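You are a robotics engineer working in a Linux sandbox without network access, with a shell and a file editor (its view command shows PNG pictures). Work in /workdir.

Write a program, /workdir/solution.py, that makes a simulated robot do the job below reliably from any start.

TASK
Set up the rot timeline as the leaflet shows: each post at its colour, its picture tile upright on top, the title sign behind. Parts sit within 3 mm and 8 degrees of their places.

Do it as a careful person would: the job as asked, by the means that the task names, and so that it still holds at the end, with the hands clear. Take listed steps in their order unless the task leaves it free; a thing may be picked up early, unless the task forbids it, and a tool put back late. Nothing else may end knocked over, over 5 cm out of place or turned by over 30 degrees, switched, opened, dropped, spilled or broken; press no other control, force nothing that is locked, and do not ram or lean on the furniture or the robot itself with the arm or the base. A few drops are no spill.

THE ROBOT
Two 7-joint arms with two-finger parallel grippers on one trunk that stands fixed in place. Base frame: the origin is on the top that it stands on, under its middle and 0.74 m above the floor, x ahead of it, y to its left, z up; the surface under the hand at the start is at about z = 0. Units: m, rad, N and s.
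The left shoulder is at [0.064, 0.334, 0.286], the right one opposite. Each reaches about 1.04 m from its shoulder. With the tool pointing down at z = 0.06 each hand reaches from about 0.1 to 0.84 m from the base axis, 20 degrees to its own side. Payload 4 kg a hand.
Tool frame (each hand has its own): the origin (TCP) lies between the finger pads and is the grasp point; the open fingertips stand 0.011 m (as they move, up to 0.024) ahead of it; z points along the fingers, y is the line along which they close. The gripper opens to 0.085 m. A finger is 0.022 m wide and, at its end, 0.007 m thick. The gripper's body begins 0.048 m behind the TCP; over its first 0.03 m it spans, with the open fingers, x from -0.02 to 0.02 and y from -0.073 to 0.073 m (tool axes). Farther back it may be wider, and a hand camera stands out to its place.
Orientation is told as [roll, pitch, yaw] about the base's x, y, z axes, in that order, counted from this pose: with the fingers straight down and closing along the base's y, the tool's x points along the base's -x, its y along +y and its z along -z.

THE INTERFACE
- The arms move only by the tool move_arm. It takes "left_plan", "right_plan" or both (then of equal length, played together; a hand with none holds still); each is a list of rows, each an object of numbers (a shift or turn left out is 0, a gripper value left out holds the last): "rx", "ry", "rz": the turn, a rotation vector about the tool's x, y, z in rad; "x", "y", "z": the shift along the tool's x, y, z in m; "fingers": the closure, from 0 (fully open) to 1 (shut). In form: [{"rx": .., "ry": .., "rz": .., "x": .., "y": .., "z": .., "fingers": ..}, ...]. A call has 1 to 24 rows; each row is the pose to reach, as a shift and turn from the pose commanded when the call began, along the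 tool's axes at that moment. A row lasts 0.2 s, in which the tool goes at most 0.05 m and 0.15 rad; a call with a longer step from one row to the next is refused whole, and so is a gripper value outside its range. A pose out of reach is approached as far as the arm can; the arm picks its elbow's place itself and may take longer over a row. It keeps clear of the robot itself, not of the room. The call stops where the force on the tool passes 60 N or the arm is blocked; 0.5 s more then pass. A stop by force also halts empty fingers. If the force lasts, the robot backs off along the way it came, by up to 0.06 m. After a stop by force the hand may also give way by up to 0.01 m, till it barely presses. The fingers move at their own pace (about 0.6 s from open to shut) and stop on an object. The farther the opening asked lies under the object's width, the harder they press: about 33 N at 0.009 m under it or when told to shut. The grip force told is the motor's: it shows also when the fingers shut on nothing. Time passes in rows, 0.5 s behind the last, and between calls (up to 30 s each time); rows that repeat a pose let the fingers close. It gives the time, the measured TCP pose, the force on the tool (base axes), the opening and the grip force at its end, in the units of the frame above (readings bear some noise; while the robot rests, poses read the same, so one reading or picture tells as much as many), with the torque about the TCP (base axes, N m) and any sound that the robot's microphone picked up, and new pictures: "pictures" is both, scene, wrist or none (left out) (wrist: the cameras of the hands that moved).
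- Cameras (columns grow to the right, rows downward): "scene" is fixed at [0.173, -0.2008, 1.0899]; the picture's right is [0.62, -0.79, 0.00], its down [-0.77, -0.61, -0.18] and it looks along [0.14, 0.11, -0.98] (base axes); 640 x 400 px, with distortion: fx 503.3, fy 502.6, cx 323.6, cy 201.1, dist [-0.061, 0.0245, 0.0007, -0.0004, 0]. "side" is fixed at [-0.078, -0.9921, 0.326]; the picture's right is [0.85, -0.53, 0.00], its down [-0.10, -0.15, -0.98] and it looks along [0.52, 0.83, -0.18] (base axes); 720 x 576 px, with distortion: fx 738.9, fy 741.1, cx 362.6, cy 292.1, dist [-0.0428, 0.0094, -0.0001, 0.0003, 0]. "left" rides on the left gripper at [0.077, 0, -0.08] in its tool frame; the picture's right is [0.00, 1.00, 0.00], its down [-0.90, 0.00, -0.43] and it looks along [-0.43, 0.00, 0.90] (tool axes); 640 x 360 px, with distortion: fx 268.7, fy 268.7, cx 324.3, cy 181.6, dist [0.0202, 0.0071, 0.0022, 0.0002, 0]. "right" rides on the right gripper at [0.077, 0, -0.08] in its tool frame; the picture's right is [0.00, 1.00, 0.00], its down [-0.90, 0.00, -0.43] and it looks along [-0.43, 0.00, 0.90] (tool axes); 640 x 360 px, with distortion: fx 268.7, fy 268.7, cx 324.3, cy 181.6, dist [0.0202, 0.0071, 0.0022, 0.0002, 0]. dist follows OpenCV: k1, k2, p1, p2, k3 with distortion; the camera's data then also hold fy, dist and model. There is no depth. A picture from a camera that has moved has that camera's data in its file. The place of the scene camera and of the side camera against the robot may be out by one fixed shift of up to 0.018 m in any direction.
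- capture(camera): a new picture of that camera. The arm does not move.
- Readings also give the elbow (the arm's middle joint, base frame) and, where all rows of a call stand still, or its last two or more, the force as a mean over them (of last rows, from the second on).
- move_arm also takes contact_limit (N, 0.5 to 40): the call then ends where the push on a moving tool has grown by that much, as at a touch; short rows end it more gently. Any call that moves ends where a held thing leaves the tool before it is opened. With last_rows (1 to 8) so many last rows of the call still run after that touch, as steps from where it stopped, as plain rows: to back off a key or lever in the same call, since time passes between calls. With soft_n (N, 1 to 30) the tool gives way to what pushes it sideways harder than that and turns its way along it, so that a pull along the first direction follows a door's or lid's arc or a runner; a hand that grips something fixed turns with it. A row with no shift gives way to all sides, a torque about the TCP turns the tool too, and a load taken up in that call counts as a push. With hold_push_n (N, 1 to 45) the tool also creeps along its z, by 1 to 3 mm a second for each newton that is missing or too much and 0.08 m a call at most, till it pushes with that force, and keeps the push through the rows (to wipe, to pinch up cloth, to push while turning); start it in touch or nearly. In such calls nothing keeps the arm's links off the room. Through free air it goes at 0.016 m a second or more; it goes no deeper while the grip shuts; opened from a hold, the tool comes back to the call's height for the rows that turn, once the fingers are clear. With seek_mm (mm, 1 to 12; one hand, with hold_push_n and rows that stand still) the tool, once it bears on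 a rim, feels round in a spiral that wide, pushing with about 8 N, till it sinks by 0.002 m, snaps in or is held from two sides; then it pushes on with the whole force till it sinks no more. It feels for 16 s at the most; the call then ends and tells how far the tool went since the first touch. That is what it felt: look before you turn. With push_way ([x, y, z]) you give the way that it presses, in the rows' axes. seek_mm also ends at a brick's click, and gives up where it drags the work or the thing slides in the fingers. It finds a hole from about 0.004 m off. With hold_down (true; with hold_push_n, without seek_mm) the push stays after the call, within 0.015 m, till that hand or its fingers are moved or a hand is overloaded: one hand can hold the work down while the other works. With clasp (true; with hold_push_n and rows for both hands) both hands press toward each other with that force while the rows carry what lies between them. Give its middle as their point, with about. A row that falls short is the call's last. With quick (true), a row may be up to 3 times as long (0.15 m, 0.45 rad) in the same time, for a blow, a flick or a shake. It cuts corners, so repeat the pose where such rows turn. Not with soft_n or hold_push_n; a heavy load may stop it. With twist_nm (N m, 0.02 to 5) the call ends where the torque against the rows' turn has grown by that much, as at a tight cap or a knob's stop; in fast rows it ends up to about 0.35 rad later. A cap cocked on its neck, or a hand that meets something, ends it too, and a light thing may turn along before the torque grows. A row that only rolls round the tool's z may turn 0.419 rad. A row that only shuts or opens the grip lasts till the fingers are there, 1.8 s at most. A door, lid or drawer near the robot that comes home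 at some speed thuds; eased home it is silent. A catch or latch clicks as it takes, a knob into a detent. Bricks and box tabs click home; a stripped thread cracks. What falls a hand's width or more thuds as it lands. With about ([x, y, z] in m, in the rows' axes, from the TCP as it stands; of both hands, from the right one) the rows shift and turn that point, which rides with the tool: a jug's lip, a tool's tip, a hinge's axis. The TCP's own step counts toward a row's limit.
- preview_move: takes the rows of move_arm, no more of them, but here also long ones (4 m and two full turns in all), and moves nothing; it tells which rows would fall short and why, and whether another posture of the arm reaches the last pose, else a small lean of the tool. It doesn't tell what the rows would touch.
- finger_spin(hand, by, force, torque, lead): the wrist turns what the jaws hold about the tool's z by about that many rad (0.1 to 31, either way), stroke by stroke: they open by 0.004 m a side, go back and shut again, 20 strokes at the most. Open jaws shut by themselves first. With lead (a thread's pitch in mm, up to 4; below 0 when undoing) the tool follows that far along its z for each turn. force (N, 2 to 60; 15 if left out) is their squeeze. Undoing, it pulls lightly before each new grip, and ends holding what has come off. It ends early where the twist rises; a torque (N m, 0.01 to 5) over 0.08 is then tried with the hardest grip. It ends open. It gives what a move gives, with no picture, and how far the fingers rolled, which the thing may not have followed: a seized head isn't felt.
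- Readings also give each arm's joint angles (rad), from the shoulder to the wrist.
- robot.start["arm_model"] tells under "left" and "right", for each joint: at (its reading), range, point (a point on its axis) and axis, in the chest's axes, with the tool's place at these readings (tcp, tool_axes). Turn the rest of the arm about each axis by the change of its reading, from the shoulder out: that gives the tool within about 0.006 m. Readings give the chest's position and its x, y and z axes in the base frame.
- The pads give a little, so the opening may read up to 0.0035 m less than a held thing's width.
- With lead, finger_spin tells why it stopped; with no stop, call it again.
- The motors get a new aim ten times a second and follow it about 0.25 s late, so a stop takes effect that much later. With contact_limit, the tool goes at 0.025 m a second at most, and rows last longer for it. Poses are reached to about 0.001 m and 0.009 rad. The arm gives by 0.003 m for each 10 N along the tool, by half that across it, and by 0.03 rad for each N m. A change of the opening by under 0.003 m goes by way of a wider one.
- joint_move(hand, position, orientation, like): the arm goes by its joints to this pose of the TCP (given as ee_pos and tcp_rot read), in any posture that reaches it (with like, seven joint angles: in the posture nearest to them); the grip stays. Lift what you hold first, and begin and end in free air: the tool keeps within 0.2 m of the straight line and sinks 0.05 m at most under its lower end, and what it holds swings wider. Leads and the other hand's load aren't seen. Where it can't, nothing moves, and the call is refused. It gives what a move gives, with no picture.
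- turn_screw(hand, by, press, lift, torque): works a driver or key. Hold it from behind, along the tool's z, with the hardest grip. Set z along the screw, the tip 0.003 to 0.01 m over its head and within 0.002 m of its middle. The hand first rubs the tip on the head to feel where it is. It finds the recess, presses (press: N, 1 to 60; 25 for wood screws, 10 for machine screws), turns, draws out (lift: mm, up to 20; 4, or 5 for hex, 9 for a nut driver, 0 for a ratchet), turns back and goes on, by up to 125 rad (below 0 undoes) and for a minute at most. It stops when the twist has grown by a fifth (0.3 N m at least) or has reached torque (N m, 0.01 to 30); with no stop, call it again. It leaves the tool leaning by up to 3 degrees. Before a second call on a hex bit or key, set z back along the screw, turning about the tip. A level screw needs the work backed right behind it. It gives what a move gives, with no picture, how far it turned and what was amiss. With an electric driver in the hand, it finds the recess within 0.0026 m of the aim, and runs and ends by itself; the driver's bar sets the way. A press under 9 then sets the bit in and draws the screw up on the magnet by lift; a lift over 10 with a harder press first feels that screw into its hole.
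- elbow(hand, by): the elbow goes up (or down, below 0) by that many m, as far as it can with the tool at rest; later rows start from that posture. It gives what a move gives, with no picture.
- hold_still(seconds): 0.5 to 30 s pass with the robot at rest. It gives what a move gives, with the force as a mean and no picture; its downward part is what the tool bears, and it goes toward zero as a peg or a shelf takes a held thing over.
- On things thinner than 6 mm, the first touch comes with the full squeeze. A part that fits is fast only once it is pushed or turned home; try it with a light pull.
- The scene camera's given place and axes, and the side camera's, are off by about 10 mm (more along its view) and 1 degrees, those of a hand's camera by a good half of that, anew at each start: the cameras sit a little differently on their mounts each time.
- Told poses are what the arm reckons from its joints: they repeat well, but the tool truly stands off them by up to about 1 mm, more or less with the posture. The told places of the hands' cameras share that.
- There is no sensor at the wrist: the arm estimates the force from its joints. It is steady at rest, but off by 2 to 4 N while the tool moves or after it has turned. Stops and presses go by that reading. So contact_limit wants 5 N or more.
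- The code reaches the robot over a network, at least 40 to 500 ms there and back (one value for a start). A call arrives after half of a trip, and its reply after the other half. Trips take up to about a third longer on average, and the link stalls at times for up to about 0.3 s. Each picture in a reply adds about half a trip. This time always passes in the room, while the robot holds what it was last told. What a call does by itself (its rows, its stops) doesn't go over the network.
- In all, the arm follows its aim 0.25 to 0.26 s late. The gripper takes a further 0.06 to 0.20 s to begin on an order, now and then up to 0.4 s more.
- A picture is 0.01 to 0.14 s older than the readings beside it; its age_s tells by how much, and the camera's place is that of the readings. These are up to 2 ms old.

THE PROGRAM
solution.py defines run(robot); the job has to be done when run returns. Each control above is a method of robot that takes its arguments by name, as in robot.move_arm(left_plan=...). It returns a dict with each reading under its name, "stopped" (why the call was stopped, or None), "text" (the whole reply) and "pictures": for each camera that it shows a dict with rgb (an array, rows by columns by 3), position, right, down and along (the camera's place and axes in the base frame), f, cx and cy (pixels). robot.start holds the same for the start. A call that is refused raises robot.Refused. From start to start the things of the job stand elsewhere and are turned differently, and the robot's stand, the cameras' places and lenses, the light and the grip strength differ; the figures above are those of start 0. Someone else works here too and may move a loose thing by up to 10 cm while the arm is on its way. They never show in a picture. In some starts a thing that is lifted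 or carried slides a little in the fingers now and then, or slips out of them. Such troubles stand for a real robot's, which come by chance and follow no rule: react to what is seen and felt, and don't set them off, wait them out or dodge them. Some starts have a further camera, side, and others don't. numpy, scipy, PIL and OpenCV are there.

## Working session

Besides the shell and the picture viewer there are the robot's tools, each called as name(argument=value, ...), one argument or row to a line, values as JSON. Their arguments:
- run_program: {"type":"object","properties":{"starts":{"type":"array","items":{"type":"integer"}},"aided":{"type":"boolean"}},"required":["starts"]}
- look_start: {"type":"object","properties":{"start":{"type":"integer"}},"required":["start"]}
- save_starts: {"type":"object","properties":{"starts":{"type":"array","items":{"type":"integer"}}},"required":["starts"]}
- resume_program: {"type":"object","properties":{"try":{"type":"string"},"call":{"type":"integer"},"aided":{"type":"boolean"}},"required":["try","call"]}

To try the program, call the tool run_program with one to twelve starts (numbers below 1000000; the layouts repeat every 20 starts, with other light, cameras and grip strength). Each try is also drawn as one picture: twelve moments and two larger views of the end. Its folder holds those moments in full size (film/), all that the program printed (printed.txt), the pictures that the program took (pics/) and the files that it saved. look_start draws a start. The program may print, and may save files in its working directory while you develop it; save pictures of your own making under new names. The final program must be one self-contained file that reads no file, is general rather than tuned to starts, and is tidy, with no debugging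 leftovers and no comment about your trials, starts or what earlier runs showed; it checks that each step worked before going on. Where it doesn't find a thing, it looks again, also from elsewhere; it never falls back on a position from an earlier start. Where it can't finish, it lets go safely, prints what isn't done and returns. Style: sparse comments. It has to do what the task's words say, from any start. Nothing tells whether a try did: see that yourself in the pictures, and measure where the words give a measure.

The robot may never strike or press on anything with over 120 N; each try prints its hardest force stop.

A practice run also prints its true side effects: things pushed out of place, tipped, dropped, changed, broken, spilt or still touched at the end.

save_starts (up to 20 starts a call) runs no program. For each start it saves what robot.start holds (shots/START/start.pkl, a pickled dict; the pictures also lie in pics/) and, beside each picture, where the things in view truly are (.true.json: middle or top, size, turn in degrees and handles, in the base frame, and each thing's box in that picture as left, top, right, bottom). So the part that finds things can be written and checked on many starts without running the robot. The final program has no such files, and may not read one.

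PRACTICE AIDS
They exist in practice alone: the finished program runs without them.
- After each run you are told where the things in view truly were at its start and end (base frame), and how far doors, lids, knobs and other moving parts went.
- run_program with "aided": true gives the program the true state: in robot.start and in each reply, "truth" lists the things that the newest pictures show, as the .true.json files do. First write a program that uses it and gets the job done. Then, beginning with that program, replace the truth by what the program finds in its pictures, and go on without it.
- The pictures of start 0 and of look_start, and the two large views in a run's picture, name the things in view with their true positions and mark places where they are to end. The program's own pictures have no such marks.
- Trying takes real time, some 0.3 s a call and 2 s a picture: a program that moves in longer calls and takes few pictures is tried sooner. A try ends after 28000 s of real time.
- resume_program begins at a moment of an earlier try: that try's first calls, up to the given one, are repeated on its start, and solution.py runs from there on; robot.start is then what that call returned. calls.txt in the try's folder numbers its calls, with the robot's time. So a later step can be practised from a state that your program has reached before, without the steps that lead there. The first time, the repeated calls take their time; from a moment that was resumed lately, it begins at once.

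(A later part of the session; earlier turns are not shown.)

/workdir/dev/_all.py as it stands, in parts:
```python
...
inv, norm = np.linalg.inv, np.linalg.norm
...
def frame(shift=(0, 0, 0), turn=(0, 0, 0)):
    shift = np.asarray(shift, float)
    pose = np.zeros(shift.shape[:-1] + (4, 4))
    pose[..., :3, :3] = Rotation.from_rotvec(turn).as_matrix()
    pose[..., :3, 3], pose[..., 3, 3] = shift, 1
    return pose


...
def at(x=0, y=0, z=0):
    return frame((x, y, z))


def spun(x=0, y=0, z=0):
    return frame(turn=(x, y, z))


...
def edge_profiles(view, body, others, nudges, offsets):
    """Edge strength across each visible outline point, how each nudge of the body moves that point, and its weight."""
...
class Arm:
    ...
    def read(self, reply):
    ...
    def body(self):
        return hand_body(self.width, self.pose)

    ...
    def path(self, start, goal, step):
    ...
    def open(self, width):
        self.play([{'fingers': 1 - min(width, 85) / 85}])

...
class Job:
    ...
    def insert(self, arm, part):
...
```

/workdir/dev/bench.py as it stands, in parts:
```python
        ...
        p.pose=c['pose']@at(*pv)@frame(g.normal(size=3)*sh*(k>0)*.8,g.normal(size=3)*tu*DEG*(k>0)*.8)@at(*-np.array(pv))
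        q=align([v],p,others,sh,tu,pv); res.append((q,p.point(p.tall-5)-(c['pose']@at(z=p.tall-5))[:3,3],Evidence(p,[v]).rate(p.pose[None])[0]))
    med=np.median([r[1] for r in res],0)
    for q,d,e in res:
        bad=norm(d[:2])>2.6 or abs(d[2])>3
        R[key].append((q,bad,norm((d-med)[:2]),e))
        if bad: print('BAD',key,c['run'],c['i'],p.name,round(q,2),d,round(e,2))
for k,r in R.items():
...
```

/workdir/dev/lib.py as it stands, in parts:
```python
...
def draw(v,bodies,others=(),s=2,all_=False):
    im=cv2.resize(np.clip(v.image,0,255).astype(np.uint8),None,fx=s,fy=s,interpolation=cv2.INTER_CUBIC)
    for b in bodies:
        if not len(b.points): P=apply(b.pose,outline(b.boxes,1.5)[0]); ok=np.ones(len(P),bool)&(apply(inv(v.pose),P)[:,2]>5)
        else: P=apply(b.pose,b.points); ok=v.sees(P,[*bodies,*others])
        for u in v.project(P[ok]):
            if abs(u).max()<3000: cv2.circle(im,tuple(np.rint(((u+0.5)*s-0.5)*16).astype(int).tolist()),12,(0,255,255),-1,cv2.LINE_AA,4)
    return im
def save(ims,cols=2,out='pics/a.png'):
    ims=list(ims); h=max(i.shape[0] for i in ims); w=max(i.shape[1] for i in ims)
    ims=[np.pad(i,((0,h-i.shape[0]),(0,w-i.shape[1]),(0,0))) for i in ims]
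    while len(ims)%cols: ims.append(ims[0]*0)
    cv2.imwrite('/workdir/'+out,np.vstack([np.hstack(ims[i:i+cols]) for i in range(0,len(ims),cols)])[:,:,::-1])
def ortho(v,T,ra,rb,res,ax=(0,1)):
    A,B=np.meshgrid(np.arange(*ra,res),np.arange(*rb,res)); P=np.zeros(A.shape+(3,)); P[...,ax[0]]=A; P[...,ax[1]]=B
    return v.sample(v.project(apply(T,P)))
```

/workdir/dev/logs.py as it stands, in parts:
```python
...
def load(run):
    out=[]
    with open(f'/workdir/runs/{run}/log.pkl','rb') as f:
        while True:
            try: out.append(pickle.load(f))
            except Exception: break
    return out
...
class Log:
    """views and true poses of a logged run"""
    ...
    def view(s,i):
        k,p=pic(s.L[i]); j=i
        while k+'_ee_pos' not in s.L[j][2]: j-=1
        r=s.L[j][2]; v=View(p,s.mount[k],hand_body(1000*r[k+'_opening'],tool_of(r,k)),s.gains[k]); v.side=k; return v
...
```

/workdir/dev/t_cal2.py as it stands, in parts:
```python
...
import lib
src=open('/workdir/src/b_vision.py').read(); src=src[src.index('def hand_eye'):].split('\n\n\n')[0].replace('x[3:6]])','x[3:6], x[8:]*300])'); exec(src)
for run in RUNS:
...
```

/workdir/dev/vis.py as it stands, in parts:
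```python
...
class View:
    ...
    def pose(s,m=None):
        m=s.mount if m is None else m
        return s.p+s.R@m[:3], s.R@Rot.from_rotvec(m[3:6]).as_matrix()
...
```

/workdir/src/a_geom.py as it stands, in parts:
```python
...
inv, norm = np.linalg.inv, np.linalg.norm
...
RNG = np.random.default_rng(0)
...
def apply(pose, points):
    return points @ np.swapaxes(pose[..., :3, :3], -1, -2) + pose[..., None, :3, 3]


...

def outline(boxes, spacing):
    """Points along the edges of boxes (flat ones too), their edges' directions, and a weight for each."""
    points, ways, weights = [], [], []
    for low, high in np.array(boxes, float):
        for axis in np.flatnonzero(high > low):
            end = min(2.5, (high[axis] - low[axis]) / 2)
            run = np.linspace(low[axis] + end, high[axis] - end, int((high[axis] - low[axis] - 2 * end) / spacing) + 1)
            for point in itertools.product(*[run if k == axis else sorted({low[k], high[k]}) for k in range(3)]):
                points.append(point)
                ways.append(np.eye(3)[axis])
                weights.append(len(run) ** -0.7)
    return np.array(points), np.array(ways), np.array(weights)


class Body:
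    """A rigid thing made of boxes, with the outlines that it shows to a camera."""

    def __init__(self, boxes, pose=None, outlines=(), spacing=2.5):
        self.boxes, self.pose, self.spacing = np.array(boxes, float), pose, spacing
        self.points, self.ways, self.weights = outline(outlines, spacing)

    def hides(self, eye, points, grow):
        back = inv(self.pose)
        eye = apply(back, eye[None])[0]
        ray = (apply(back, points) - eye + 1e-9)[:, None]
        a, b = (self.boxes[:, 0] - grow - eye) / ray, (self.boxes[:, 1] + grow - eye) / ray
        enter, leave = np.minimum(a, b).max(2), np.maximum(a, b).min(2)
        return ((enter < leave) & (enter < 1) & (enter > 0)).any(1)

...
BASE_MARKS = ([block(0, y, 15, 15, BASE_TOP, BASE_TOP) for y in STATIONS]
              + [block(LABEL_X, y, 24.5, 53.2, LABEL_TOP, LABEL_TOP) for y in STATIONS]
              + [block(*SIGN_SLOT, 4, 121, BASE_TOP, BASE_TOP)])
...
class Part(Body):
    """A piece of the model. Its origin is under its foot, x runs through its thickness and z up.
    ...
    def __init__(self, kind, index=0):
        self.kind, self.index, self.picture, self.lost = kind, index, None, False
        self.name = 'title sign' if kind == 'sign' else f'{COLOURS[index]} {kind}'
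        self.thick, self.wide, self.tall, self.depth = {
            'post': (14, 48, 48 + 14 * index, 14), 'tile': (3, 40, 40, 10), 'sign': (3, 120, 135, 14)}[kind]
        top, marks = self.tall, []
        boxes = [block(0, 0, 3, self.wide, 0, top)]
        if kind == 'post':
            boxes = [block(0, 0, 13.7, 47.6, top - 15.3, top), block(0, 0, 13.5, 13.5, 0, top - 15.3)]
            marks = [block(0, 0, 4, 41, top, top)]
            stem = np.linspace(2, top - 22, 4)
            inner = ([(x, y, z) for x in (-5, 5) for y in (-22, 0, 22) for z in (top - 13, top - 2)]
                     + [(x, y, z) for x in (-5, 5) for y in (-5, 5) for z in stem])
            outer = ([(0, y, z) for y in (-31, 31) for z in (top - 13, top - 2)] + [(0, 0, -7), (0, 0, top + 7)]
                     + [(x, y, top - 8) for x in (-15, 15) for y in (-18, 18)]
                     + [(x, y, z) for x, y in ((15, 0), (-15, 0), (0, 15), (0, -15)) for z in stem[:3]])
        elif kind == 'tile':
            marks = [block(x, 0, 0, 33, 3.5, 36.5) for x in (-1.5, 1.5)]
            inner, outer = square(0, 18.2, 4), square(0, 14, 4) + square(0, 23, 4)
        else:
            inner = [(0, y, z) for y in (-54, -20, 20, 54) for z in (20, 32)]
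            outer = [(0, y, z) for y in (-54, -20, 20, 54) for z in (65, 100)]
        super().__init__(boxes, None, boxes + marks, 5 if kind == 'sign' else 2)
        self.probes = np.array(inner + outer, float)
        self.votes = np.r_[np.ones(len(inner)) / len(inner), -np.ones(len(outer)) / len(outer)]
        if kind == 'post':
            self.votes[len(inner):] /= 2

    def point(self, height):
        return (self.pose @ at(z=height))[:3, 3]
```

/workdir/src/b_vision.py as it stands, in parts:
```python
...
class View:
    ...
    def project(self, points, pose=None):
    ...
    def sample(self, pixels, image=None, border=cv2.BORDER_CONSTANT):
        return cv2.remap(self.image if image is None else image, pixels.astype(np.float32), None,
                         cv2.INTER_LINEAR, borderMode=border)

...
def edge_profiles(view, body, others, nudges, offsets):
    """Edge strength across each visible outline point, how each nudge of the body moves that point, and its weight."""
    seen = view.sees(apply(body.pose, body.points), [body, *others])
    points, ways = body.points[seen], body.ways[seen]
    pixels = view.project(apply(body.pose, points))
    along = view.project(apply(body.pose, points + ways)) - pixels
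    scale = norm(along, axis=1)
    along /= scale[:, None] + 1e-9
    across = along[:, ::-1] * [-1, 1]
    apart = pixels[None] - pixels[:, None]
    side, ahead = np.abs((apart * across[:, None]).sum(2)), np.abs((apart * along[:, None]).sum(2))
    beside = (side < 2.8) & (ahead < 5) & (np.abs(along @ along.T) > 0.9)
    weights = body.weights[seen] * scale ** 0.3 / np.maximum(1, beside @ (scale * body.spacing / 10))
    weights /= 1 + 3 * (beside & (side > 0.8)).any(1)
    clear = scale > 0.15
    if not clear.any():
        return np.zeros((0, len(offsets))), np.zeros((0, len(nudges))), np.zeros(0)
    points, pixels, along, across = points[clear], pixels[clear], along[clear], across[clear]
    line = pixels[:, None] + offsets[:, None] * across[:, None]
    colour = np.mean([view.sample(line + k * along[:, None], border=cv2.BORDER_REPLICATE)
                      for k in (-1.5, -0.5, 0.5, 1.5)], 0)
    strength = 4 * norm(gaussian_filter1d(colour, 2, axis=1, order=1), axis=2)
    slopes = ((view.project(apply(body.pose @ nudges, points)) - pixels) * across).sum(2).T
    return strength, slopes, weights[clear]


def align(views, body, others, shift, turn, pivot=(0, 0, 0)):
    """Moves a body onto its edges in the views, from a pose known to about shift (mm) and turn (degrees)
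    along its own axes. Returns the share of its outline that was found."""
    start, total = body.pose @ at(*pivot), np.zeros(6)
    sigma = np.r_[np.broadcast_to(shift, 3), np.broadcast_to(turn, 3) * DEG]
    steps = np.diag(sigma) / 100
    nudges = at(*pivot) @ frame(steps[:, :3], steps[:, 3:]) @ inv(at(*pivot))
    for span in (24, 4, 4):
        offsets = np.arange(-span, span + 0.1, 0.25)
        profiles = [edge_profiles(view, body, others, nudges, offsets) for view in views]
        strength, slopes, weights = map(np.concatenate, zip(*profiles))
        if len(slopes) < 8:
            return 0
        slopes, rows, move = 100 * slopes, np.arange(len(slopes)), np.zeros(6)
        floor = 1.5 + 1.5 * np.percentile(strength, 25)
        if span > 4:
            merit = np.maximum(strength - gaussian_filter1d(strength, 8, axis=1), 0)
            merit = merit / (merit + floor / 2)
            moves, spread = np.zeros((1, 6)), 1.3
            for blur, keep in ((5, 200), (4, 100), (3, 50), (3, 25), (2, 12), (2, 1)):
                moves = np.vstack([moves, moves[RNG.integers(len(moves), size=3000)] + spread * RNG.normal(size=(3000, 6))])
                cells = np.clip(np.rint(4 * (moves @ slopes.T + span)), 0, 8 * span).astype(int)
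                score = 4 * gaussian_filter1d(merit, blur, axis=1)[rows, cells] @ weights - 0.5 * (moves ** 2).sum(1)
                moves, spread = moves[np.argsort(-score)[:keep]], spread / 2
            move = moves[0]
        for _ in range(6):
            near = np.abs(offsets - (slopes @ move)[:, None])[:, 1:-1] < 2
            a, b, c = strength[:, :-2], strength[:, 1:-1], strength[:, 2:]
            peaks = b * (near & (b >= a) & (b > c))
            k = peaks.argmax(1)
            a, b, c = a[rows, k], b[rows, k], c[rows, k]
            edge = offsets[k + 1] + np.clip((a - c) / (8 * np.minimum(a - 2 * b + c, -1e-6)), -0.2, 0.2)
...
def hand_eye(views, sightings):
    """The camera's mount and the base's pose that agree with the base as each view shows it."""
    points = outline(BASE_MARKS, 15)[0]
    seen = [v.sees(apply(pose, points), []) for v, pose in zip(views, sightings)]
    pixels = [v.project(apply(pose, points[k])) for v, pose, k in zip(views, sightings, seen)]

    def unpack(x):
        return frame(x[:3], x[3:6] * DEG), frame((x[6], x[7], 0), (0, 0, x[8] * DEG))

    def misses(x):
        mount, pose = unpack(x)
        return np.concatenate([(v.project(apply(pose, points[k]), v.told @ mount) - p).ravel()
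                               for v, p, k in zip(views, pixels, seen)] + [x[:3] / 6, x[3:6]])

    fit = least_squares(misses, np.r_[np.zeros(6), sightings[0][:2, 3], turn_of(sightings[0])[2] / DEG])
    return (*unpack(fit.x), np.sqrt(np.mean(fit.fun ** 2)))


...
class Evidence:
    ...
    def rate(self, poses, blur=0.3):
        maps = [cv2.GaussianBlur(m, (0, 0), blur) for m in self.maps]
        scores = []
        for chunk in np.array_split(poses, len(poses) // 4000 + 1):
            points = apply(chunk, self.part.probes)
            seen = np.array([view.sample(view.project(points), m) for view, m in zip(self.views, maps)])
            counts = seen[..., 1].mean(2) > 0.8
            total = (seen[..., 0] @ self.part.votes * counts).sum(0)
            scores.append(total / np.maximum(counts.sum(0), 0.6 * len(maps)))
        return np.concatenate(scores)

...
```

View /workdir/pics/a.png

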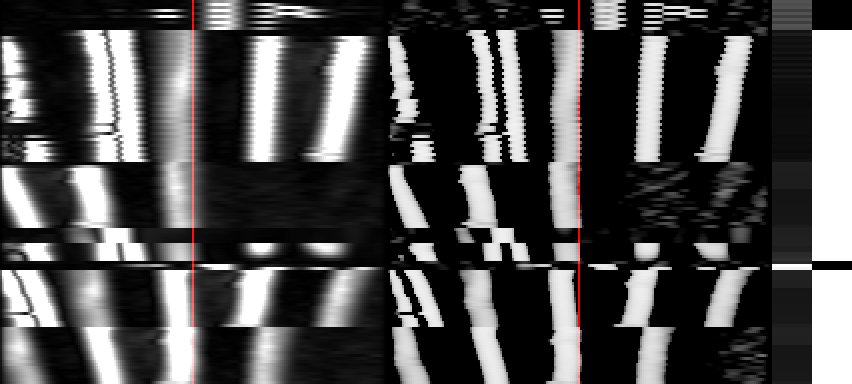

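```bash
cd /workdir && python3 - <<'E'
p='src/a_geom.py'; s=open(p).read()
a=s.index("def outline"); b=s.index("    def hides")
s=s[:a]+'''def outline(boxes, spacing):
    """Points along the edges of boxes, with their edges' directions and a weight for each.
    A flat box is a mark: its points also get the direction towards its inside."""
    points, ways, inwards, weights = [], [], [], []
    for low, high in np.array(boxes, float):
        for axis in np.flatnonzero(high > low):
            way, end = np.eye(3)[axis], min(1.5, (high[axis] - low[axis]) / 3)
            run = np.linspace(low[axis] + end, high[axis] - end, int((high[axis] - low[axis] - 2 * end) / spacing) + 2)
            for point in itertools.product(*[run if k == axis else sorted({low[k], high[k]}) for k in range(3)]):
                points.append(point)
                ways.append(way)
                inwards.append(np.sign((low + high) / 2 - point) * (1 - way) * (low == high).any())
                weights.append(len(run) ** -0.7)
    return map(np.array, (points, ways, inwards, weights))


class Body:
    """A rigid thing made of boxes, with the outlines that it shows to a camera."""

    def __init__(self, boxes, pose=None, outlines=(), spacing=2.5):
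        self.boxes, self.pose, self.spacing = np.array(boxes, float), pose, spacing
        self.points, self.ways, self.darker, self.weights = outline(outlines, spacing)

'''+s[b:]
s=s.replace("""        self.probes = np.array(inner + outer, float)
""","""        self.darker *= -1 if kind == 'tile' else 1
        self.probes = np.array(inner + outer, float)
""")
open(p,'w').write(s)
p='src/b_vision.py'; s=open(p).read()
s=s.replace("""    strength = 4 * norm(gaussian_filter1d(colour, 2, axis=1, order=1), axis=2)
""","""    change = 4 * gaussian_filter1d(colour, 2, axis=1, order=1)
    darker = ((view.project(apply(body.pose, points + body.darker[seen][clear])) - pixels) * across).sum(1)
    strength = norm(change, axis=2) * (change.sum(2) * darker[:, None] < 1e-3)
""")
s=s.replace("points = outline(BASE_MARKS, 15)[0]","points = next(outline(BASE_MARKS, 15))")
s=s.replace("floor = 1.5 + 1.5 * np.percentile(strength, 25)","floor = 1.5 + 1.5 * np.percentile(strength[strength > 0], 25)")
open(p,'w').write(s)
p='dev/lib.py'; s=open(p).read()
s=s.replace("outline(b.boxes,1.5)[0]","next(outline(b.boxes,1.5))")
open(p,'w').write(s)
E
cd dev && python3 bench.py | tail -30
cat > /tmp/t.py <<'E'
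import sys; sys.path.insert(0,'/workdir/dev')
from logs import *
C=[c for c in pickle.load(open('/workdir/dev/bench.pkl','rb')) if c['stage']=='held' and c['kind']=='tile']
ims=[];ims2=[]
for c in C:
  G=Log(c['run']); v=G.view(c['i']); p=Part('tile',c['index']); p.pose=c['pose']; align([v],p,[],(.5,.4,1),(.25,.3,.2),(0,0,30)); s=5
  crop=lambda im: im[140*s:320*s,300*s:345*s]
  ims.append(crop(draw(v,[p],s=s)))
save(ims,8)
E
python3 /tmp/t.py
```

```text
BAD pick post 009_start1 88 orange post 0.65 [-0.07 -4.33  0.46] 0.64
BAD sits post 009_start1 180 blue post 0.67 [ 0.44 -3.74  0.44] 0.5
BAD held tile 009_start1 258 orange tile 0.83 [0.41 0.16 3.01] 0.0
BAD held tile 009_start1 258 orange tile 0.83 [0.36 0.46 3.42] 0.0
BAD held tile 009_start1 285 red tile 0.42 [ 0.2   0.14 -7.89] 0.0
BAD pick tile 009_start1 300 purple tile 0 [ 3.86 -0.62  0.22] 0.0
BAD pick post 009_start3 64 yellow post 0.73 [ 0.16 -3.65 -0.19] 0.65
BAD pick post 009_start3 111 red post 0.72 [ 0.16  3.85 -0.08] 0.72
BAD sits post 009_start3 132 red post 0.71 [0.54 3.43 0.06] 0.7
BAD sits post 009_start3 132 red post 0.72 [ 0.54  3.48 -0.11] 0.68
BAD pick post 009_start3 299 blue post 0.68 [0.18 3.63 0.6 ] 0.68
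BAD pick post 009_start3 299 blue post 0.7 [0.16 3.38 1.31] 0.68
BAD sits post 009_start3 321 blue post 0.73 [0.48 3.78 0.37] 0.46
BAD pick post 009_start8 209 blue post 0.62 [-0.15  4.    1.72] 0.77
BAD pick post 009_start11 64 yellow post 0.62 [-1.15  4.15  0.85] 0.75
BAD sits post 009_start11 160 purple post 0.56 [-1.27  5.06  0.94] 0.7
BAD held tile 009_start11 261 orange tile 0.72 [-0.48  0.05 -6.71] 0.0
BAD held tile 009_start11 261 orange tile 0.72 [-0.39 -0.63 -8.36] 0.0
BAD held tile 009_start11 261 orange tile 0.55 [-0.39 -0.26 -8.01] 0.0
pick post    n 130 bad 7 share [0.64 0.89 0.98] scatter [0.05 0.22 3.04] rate [0.41 0.6  0.81]
held post    n 135 bad 0 share [0.52 0.66 0.85] scatter [0.05 0.28 1.26] rate [0.   0.   0.72]
sits post    n 130 bad 5 share [0.79 0.84 0.97] scatter [0.06 0.36 0.51] rate [0.42 0.5  0.69]
pick tile    n 55 bad 1 share [0.   0.   0.89] scatter [0.12 0.88 2.04] rate [0.  0.  0.2]
held tile    n 40 bad 6 share [0.55 0.58 0.69] scatter [0.11 0.52 0.55] rate [0. 0. 0.]
holder post  n 40 bad 0 share [0.75 0.76 0.89] scatter [0.18 0.54 0.75] rate [0. 0. 0.]
sits tile    n 40 bad 0 share [0.6  0.61 0.79] scatter [0.11 0.42 0.76] rate [0.16 0.23 0.27]
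35
```

View /workdir/pics/a.png

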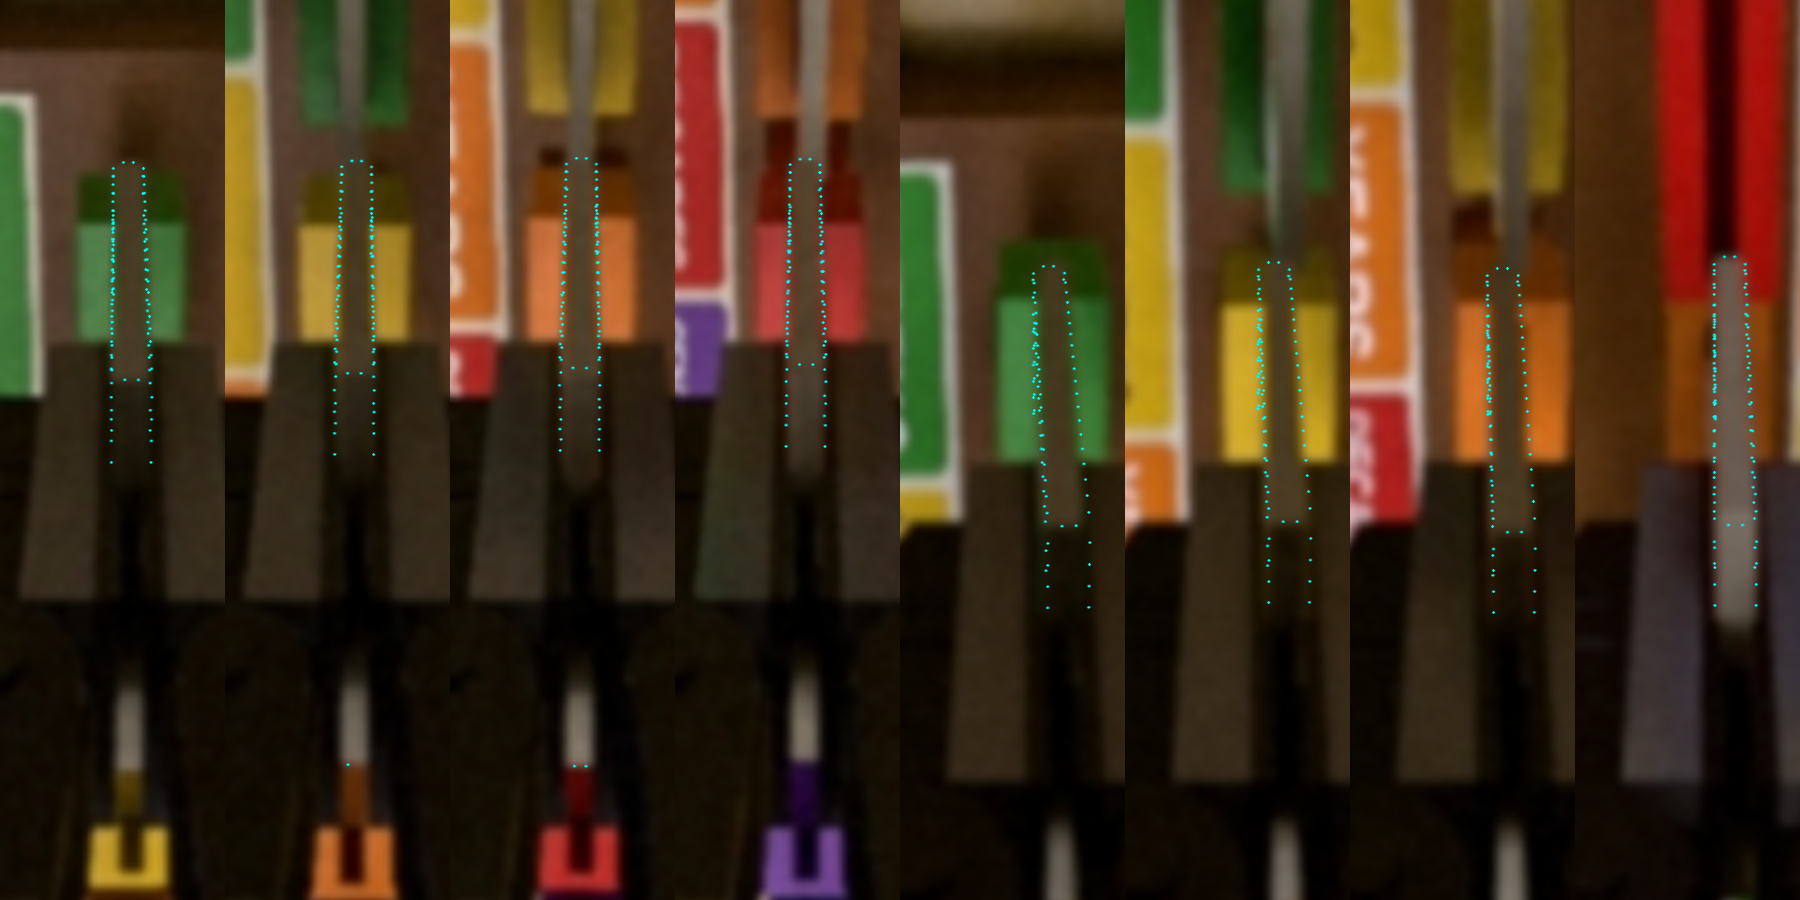

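```bash
cd /workdir && sed -i 's/score = 4 \* gaussian_filter1d(merit/score = 10 * gaussian_filter1d(merit/' src/b_vision.py && cd dev && python3 bench.py 'post|pick|sits' | tail -14
cat > /tmp/t.py <<'E'
import sys; sys.path.insert(0,'/workdir/dev')
from logs import *
C=[c for c in pickle.load(open('/workdir/dev/bench.pkl','rb')) if c['stage'] in('pick','sits') and c['kind']=='tile']
ims=[]
for c in C[:18]:
  G=Log(c['run']); v=G.view(c['i']); p=Part('tile',c['index']); p.pose=c['pose']; align([v],p,[],(1.5,1.5,.7),(1,2.5,1),(0,0,5))
  P=p.pose if apply(inv(p.pose),v.pose[None,:3,3])[0,0]<0 else p.pose@spun(z=np.pi)
  im=ortho(v,P@at(x=-1.5),(-25,25),(-5,45),.2,(1,2))[::-1]
  im=np.uint8(np.clip(im*1.3,0,255)).copy()
  for h in (20,16.5): cv2.rectangle(im,(int(125-h*5),int(125-h*5)),(int(125+h*5),int(125+h*5)),(0,255,255),1)
  ims.append(im)
save(ims,6)
E
python3 /tmp/t.py
```

```text
BAD pick post 009_start3 157 purple post 0.6 [0.25 3.03 1.17] 0.45
BAD pick post 009_start3 157 purple post 0.33 [ 8.71  0.19 -0.11] 0.36
BAD sits post 009_start3 289 purple post 0.76 [-0.28  2.97 -0.14] 0.67
BAD sits post 009_start3 289 purple post 0.71 [-0.38  2.81  0.02] 0.67
BAD pick post 009_start3 299 blue post 0.72 [0.13 3.23 1.7 ] 0.67
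BAD pick post 009_start3 299 blue post 0.7 [0.18 3.57 0.71] 0.68
BAD sits post 009_start8 228 blue post 0.52 [ 0.13  6.8  -0.34] 0.63
pick post    n 130 bad 6 share [0.66 0.93 0.98] scatter [0.06 0.22 3.19] rate [0.41 0.6  0.81]
held post    n 135 bad 0 share [0.52 0.65 0.85] scatter [0.06 0.28 1.26] rate [0.   0.   0.72]
sits post    n 130 bad 5 share [0.77 0.81 0.96] scatter [0.06 0.36 0.48] rate [0.42 0.49 0.69]
pick tile    n 55 bad 0 share [0.   0.   0.88] scatter [0.12 1.89 2.64] rate [0.   0.   0.19]
holder post  n 40 bad 0 share [0.76 0.76 0.92] scatter [0.14 0.6  0.8 ] rate [0. 0. 0.]
sits tile    n 40 bad 0 share [0.6  0.63 0.78] scatter [0.12 0.4  0.49] rate [0.17 0.23 0.27]
29
```

View /workdir/pics/a.png

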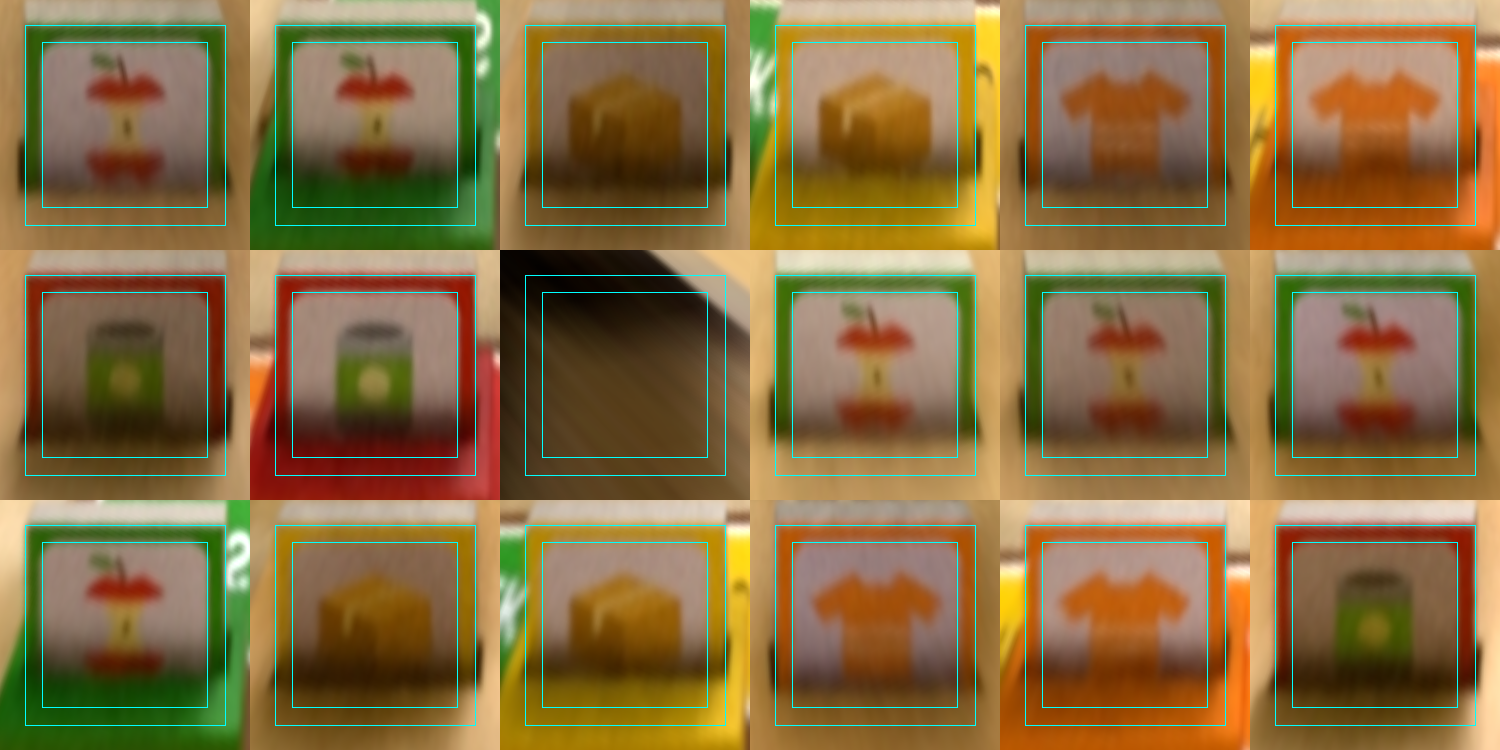

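```bash
cd /workdir && python3 - <<'E'
p='src/b_vision.py'; s=open(p).read()
s=s.replace("""            moves, spread = np.zeros((1, 6)), 1.3
            for blur, keep in ((5, 200), (4, 100), (3, 50), (3, 25), (2, 12), (2, 1)):
                moves = np.vstack([moves, moves[RNG.integers(len(moves), size=3000)] + spread * RNG.normal(size=(3000, 6))])
""","""            moves, spread = np.zeros((1, 6)), 1.3
            for blur, keep in ((5, 200), (4, 100), (3, 50), (3, 25), (3, 25), (2, 12), (2, 1)):
                scatter = RNG.normal(size=(3000, 6)) * RNG.choice([spread, 1.5], (3000, 6), p=[0.85, 0.15])
                moves = np.vstack([moves, moves[RNG.integers(len(moves), size=3000)] + scatter])
""")
s=s.replace("""            points = apply(chunk, self.part.probes)
            seen = np.array([view.sample(view.project(points), m) for view, m in zip(self.views, maps)])
""","""            seen = np.array([view.sample(view.project(self.part.facing_probes(chunk, view.pose[:3, 3])), m)
                             for view, m in zip(self.views, maps)])
""")
open(p,'w').write(s)
p='src/a_geom.py'; s=open(p).read()
s=s.replace("""    def point(self, height):
""","""    def facing_probes(self, poses, eye):
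        normal = poses[:, None, :3, 0]
        side = np.sign(((eye - poses[:, None, :3, 3]) * normal).sum(2, keepdims=True))
        return apply(poses, self.probes) + normal * side * 1.5 * (self.kind != 'post')

    def point(self, height):
""")
open(p,'w').write(s)
E
cd dev && python3 bench.py 'post|pick|sits' | tail -14
```

```text
BAD pick post 009_start3 157 purple post 0.33 [ 8.7   0.19 -0.1 ] 0.36
BAD sits post 009_start3 289 purple post 0.76 [-0.28  2.97 -0.14] 0.67
BAD sits post 009_start3 289 purple post 0.71 [-0.38  2.81  0.01] 0.67
BAD pick post 009_start3 299 blue post 0.72 [0.13 3.23 1.7 ] 0.67
BAD pick post 009_start3 299 blue post 0.7 [0.18 3.57 0.71] 0.68
BAD sits post 009_start8 228 blue post 0.53 [ 0.13  6.8  -0.34] 0.63
BAD pick post 009_start11 38 green post 0.72 [-1.22  2.32  0.76] 0.75
pick post    n 130 bad 8 share [0.66 0.93 0.98] scatter [0.06 0.23 3.21] rate [0.41 0.6  0.81]
held post    n 135 bad 0 share [0.52 0.66 0.84] scatter [0.06 0.27 1.26] rate [0.   0.   0.72]
sits post    n 130 bad 5 share [0.76 0.8  0.96] scatter [0.06 0.35 0.48] rate [0.42 0.49 0.69]
pick tile    n 55 bad 0 share [0.   0.   0.88] scatter [0.12 1.89 2.63] rate [0.   0.   0.38]
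holder post  n 40 bad 0 share [0.76 0.76 0.92] scatter [0.15 0.6  0.8 ] rate [0. 0. 0.]
sits tile    n 40 bad 0 share [0.6  0.62 0.78] scatter [0.13 0.41 1.85] rate [0.22 0.36 0.45]
31
```

```bash
cd /workdir && cat > /tmp/t.py <<'E'
import sys; sys.path.insert(0,'/workdir/dev')
from logs import *
c=[c for c in pickle.load(open('/workdir/dev/bench.pkl','rb')) if c['run']=='009_start3' and c['i']==299][0]
G=Log(c['run']); v=G.view(299); p=Part('post',5); ims=[]
for dy in (0,3,5,7):
  p.pose=c['pose']@at(z=5)@spun(x=-dy/113)@at(z=-5); P=p.pose
  print(dy,align([v],p,[],(1.5,1.5,.7),(1,2.5,1),(0,0,5)),p.point(113)-(c['pose']@at(z=113))[:3,3])
  s=5;cc=v.project(p.point(p.tall)[None])[0].astype(int)
  ims.append(draw(v,[p],s=s)[max(0,(cc[1]-75)*s):(cc[1]+75)*s,(cc[0]-35)*s:(cc[0]+35)*s])
p.pose=P
off=np.arange(-24,24.1,.25)
st,sl,w=edge_profiles(v,p,[],frame(np.eye(3)),off)
k=abs(sl[:,0])<abs(sl[:,1]); print(w[k],w[~k].sum(),sl[k].T)
save(ims,4)
E
python3 /tmp/t.py
```

```text
0 1.0 [0.17 0.1  0.89]
3 1.0 [0.16 0.08 1.  ]
5 1.0 [0.16 0.06 1.07]
7 1.0 [0.15 0.05 1.17]
[0.04 0.05 0.32 0.04 0.03 0.26 0.04 0.04 0.26 0.04 0.04 0.26 0.04 0.04 0.26 0.04 0.04 0.26 0.04 0.06 0.32 0.16 0.16 0.16 0.16 0.16 0.16 0.16 0.16 0.8  0.76
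 0.8  0.76] 12.596624544082434 [[ 0.    0.   -0.   -0.    0.    0.    0.   -0.    0.    0.    0.    0.    0.    0.    0.    0.   -0.    0.    0.    0.    0.    1.31  1.33  1.34  1.36  1.38
   1.4   1.42  1.44  0.    0.   -0.    0.  ]
 [-2.42 -2.7  -1.83 -2.42 -2.7  -1.83 -2.42 -2.7  -1.83 -2.42 -2.7  -1.83 -2.42 -2.7  -1.83 -2.42 -2.7  -1.83 -2.42 -2.7  -1.83 -2.05 -2.07 -2.1  -2.13 -2.15
  -2.18 -2.21 -2.24 -2.62 -1.88 -2.62 -1.88]
 [-0.15 -0.19 -0.85 -0.15 -0.19 -0.85 -0.15 -0.19 -0.85 -0.15 -0.19 -0.85 -0.15 -0.19 -0.85 -0.15 -0.19 -0.85 -0.15 -0.19 -0.85  0.    0.    0.    0.    0.
   0.    0.    0.   -0.25 -0.82 -0.25 -0.82]]
```

```bash
cd /workdir/dev && sed -i 's/        q=align(\[v\],p,others,sh,tu,pv); res.append((q,/        d0=p.point(p.tall-5)-(c["pose"]@at(z=p.tall-5))[:3,3]; q=align([v],p,others,sh,tu,pv); res.append((d0,q,/; s/r\[1\] for r in res/r[2] for r in res/; s/for q,d,e in res/for d0,q,d,e in res/; s/round(q,2),d,round(e,2))/round(q,2),d,round(e,2),"from",d0)/' bench.py && python3 bench.py '(pick|sits) post' | tail -14
```

```text
BAD sits post 009_start8 138 orange post 0.64 [-0.29  6.3  -0.57] 0.55 from [ 3.92  1.93 -1.57]
BAD sits post 009_start8 228 blue post 0.61 [-0.05 -4.73  0.49] 0.52 from [ 8.6  -1.75 -0.27]
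BAD sits post 009_start11 86 yellow post 0.6 [-1.03  4.03  1.6 ] 0.71 from [3.77 0.66 0.04]
BAD pick post 009_start11 114 red post 0.61 [-1.05  3.98  0.65] 0.75 from [-5.69  0.   -0.12]
BAD pick post 009_start11 114 red post 0.62 [-1.05  3.94  0.43] 0.75 from [10.19 -1.48 -0.83]
BAD pick post 009_start11 137 purple post 0.63 [-1.02 -3.26 -1.13] 0.65 from [ 7.34  0.71 -1.79]
BAD sits post 009_start11 160 purple post 0.55 [-1.29  5.44  0.19] 0.69 from [-6.31  1.9  -0.52]
BAD sits post 009_start11 160 purple post 0.55 [-1.28  5.09  0.8 ] 0.7 from [ 2.4  -0.15 -0.02]
BAD sits post 009_start11 160 purple post 0.55 [-1.29  5.55 -0.03] 0.69 from [ 3.9   0.62 -0.74]
BAD pick post 009_start11 163 blue post 0.71 [-1.1  -4.56  1.46] 0.66 from [ 4.05 -0.73  1.06]
BAD pick post 009_start11 163 blue post 0.7 [-1.06 -4.44  0.54] 0.64 from [ 4.74 -0.31 -0.34]
pick post    n 130 bad 12 share [0.65 0.85 0.98] scatter [0.05 0.3  3.16] rate [0.44 0.59 0.81]
sits post    n 130 bad 8 share [0.75 0.83 0.97] scatter [0.06 0.42 5.43] rate [0.42 0.5  0.69]
19
```

```bash
cd /workdir && python3 - <<'E'
p='src/b_vision.py'; s=open(p).read()
s=s.replace("for span in (24, 4, 4):","for span in (24, 24, 4, 4):")
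s=s.replace("[rows, cells] @ weights - 0.5 * (moves ** 2).sum(1)","[rows, cells] @ weights\n                score -= 0.5 * ((total + moves) ** 2).sum(1)")
s=s.replace("size=(3000, 6)) * RNG.choice([spread, 1.5], (3000, 6)","size=(2000, 6)) * RNG.choice([spread, 1.5], (2000, 6)").replace("moves[RNG.integers(len(moves), size=3000)] + scatter","moves[RNG.integers(len(moves), size=2000)] + scatter")
open(p,'w').write(s)
E
cd dev; python3 bench.py 'post|pick|sits' | tail -14
```

```text
BAD holder post 009_start11 231 yellow post 0.42 [-4.41 -0.16  0.17] -0.14 from [-1.04  0.09  0.15]
pick post    n 130 bad 0 share [0.76 0.91 0.98] scatter [0.05 0.21 0.39] rate [0.41 0.6  0.81]
held post    n 135 bad 0 share [0.48 0.66 0.84] scatter [0.06 0.26 0.9 ] rate [0.   0.   0.72]
sits post    n 130 bad 0 share [0.76 0.81 0.96] scatter [0.05 0.35 0.48] rate [0.42 0.49 0.69]
pick tile    n 55 bad 0 share [0.   0.   0.88] scatter [0.12 1.85 2.73] rate [0.   0.   0.38]
holder post  n 40 bad 1 share [0.76 0.76 0.95] scatter [0.14 0.68 0.79] rate [0. 0. 0.]
sits tile    n 40 bad 0 share [0.6  0.62 0.78] scatter [0.12 0.4  0.48] rate [0.35 0.37 0.45]
37
```

```bash
cd /workdir && cat > /tmp/t.py <<'E'
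import json,glob,numpy as np
for s in range(20):
    T={}
    for f in glob.glob(f'shots/{s}/pics/*.true.json'):
        d=json.load(open(f)); d=d if isinstance(d,list) else d.get('things',d)
        for t in d: T[t['name']]=t
    b=np.array(T['timeline board']['centre'])*1000; k=b[:2]-[70,0]
    print(s,k,T['timeline board']['yaw'],'green seat',round(np.linalg.norm([k[0]-60,k[1]+140-330,89.5])),'blue tile seat',round(np.linalg.norm([k[0]-60,k[1]-140+330,175])),sorted(set(T)-{n for n in T if 'post' in n or 'tile' in n or 'timeline' in n or 'sign' in n}))
E
python3 /tmp/t.py; cat runs/009_start*/debug.txt | grep touch | awk '{print}' | wc -l;  python3 - <<'E'
import sys; sys.path.insert(0,'/workdir/dev')
from logs import *
L=load('009_start1'); print(L[55][2]['text']); print([k for k in L[55][2]]); print(L[56][2]['text'])
E
```

```text
0 [ 290. -110.] -90.0 green seat 388 blue tile seat 300 []
1 [240. -10.] -90.0 green seat 284 blue tile seat 309 []
2 [290.  90.] -90.0 green seat 266 blue tile seat 402 []
3 [290.  90.] -90.0 green seat 266 blue tile seat 402 []
4 [290. -10.] -90.0 green seat 318 blue tile seat 340 []
5 [240. -60.] -90.0 green seat 321 blue tile seat 283 []
6 [290. -10.] -90.0 green seat 318 blue tile seat 340 []
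7 [290. -60.] -90.0 green seat 351 blue tile seat 317 []
8 [240. -60.] -90.0 green seat 321 blue tile seat 283 []
9 [240. -10.] -90.0 green seat 284 blue tile seat 309 []
10 [290.  40.] -90.0 green seat 289 blue tile seat 369 []
11 [ 240. -110.] -90.0 green seat 361 blue tile seat 263 ['red napkin']
12 [240. -10.] -90.0 green seat 284 blue tile seat 309 []
13 [240. -10.] -90.0 green seat 284 blue tile seat 309 []
14 [290. -10.] -90.0 green seat 318 blue tile seat 340 []
15 [ 290. -110.] -90.0 green seat 388 blue tile seat 300 []
16 [240. -10.] -90.0 green seat 284 blue tile seat 309 []
17 [290. -60.] -90.0 green seat 351 blue tile seat 317 []
18 [290. -60.] -90.0 green seat 351 blue tile seat 317 []
19 [290. -60.] -90.0 green seat 351 blue tile seat 317 []
56
time_s: 99.5
left_ee_pos: [0.2398, 0.129, 0.0826]
left_tcp_rot: [-0.005, -0.004, 1.571]
left_force: [-0.1, 0.6, 1.2]
left_moment: [-0.27, 0.04, -0.08]
left_opening: 0.0139
left_grip_force: 31.0
left_joint angles: [0.714, 0.361, -0.161, 2.377, 0.157, 0.412, 0.562]
left_elbow: [0.1751, 0.2371, 0.6801]
right_ee_pos: [0.291, -0.5692, 0.2214]
right_tcp_rot: [0.003, 0.005, 1.573]
right_force: [2.2, -1.2, -5.8]
right_moment: [0.25, 0.53, 0.16]
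right_opening: 0.0185
right_grip_force: 0.0
right_joint angles: [-0.508, 0.161, 0.339, 1.99, -0.056, 1.0, -0.696]
right_elbow: [0.118, -0.3689, 0.7009]
left joints allow a turn about the tool's z of: [3.84, -5.236]
chest position: [0.0001, 0.0, 0.2858]
chest axes: [[1.0, 0.0, 0.0], [0.0, 1.0, 0.0], [0.0, 0.0, 1.0]]
['stopped', 'text', 'time_s', 'left_ee_pos', 'left_tcp_rot', 'left_force', 'left_moment', 'left_opening', 'left_grip_force', 'left_joint angles', 'left_elbow', 'right_ee_pos', 'right_tcp_rot', 'right_force', 'right_moment', 'right_opening', 'right_grip_force', 'right_joint angles', 'right_elbow', "left joints allow a turn about the tool's z of", 'chest position', 'chest axes', 'truth', 'pictures']
time_s: 102.7
left_ee_pos: [0.2399, 0.1295, 0.066]
left_tcp_rot: [-0.003, -0.004, 1.571]
left_force: [0.7, 0.5, 0.1]
left_moment: [-0.09, 0.06, 0.03]
left_opening: 0.0139
left_grip_force: 31.9
left_joint angles: [0.735, 0.414, -0.134, 2.396, 0.182, 0.34, 0.541]
left_elbow: [0.1881, 0.2212, 0.6709]
right_ee_pos: [0.291, -0.5692, 0.2214]
right_tcp_rot: [0.003, 0.005, 1.573]
right_force: [2.8, -1.6, -6.2]
right_moment: [0.33, 0.68, 0.13]
right_opening: 0.0185
right_grip_force: 0.1
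right_joint angles: [-0.508, 0.161, 0.339, 1.99, -0.056, 1.0, -0.696]
right_elbow: [0.118, -0.3689, 0.7009]
left joints allow a turn about the tool's z of: [3.665, -5.236]
chest position: [0.0001, 0.0, 0.2858]
chest axes: [[1.0, 0.0, 0.0], [0.0, 1.0, 0.0], [0.0, 0.0, 1.0]]
stopped in row 13 (left hand): the force on the tool changed by as much as was asked; the commanded pose now lies on the row's line, as far along as the tool got
```

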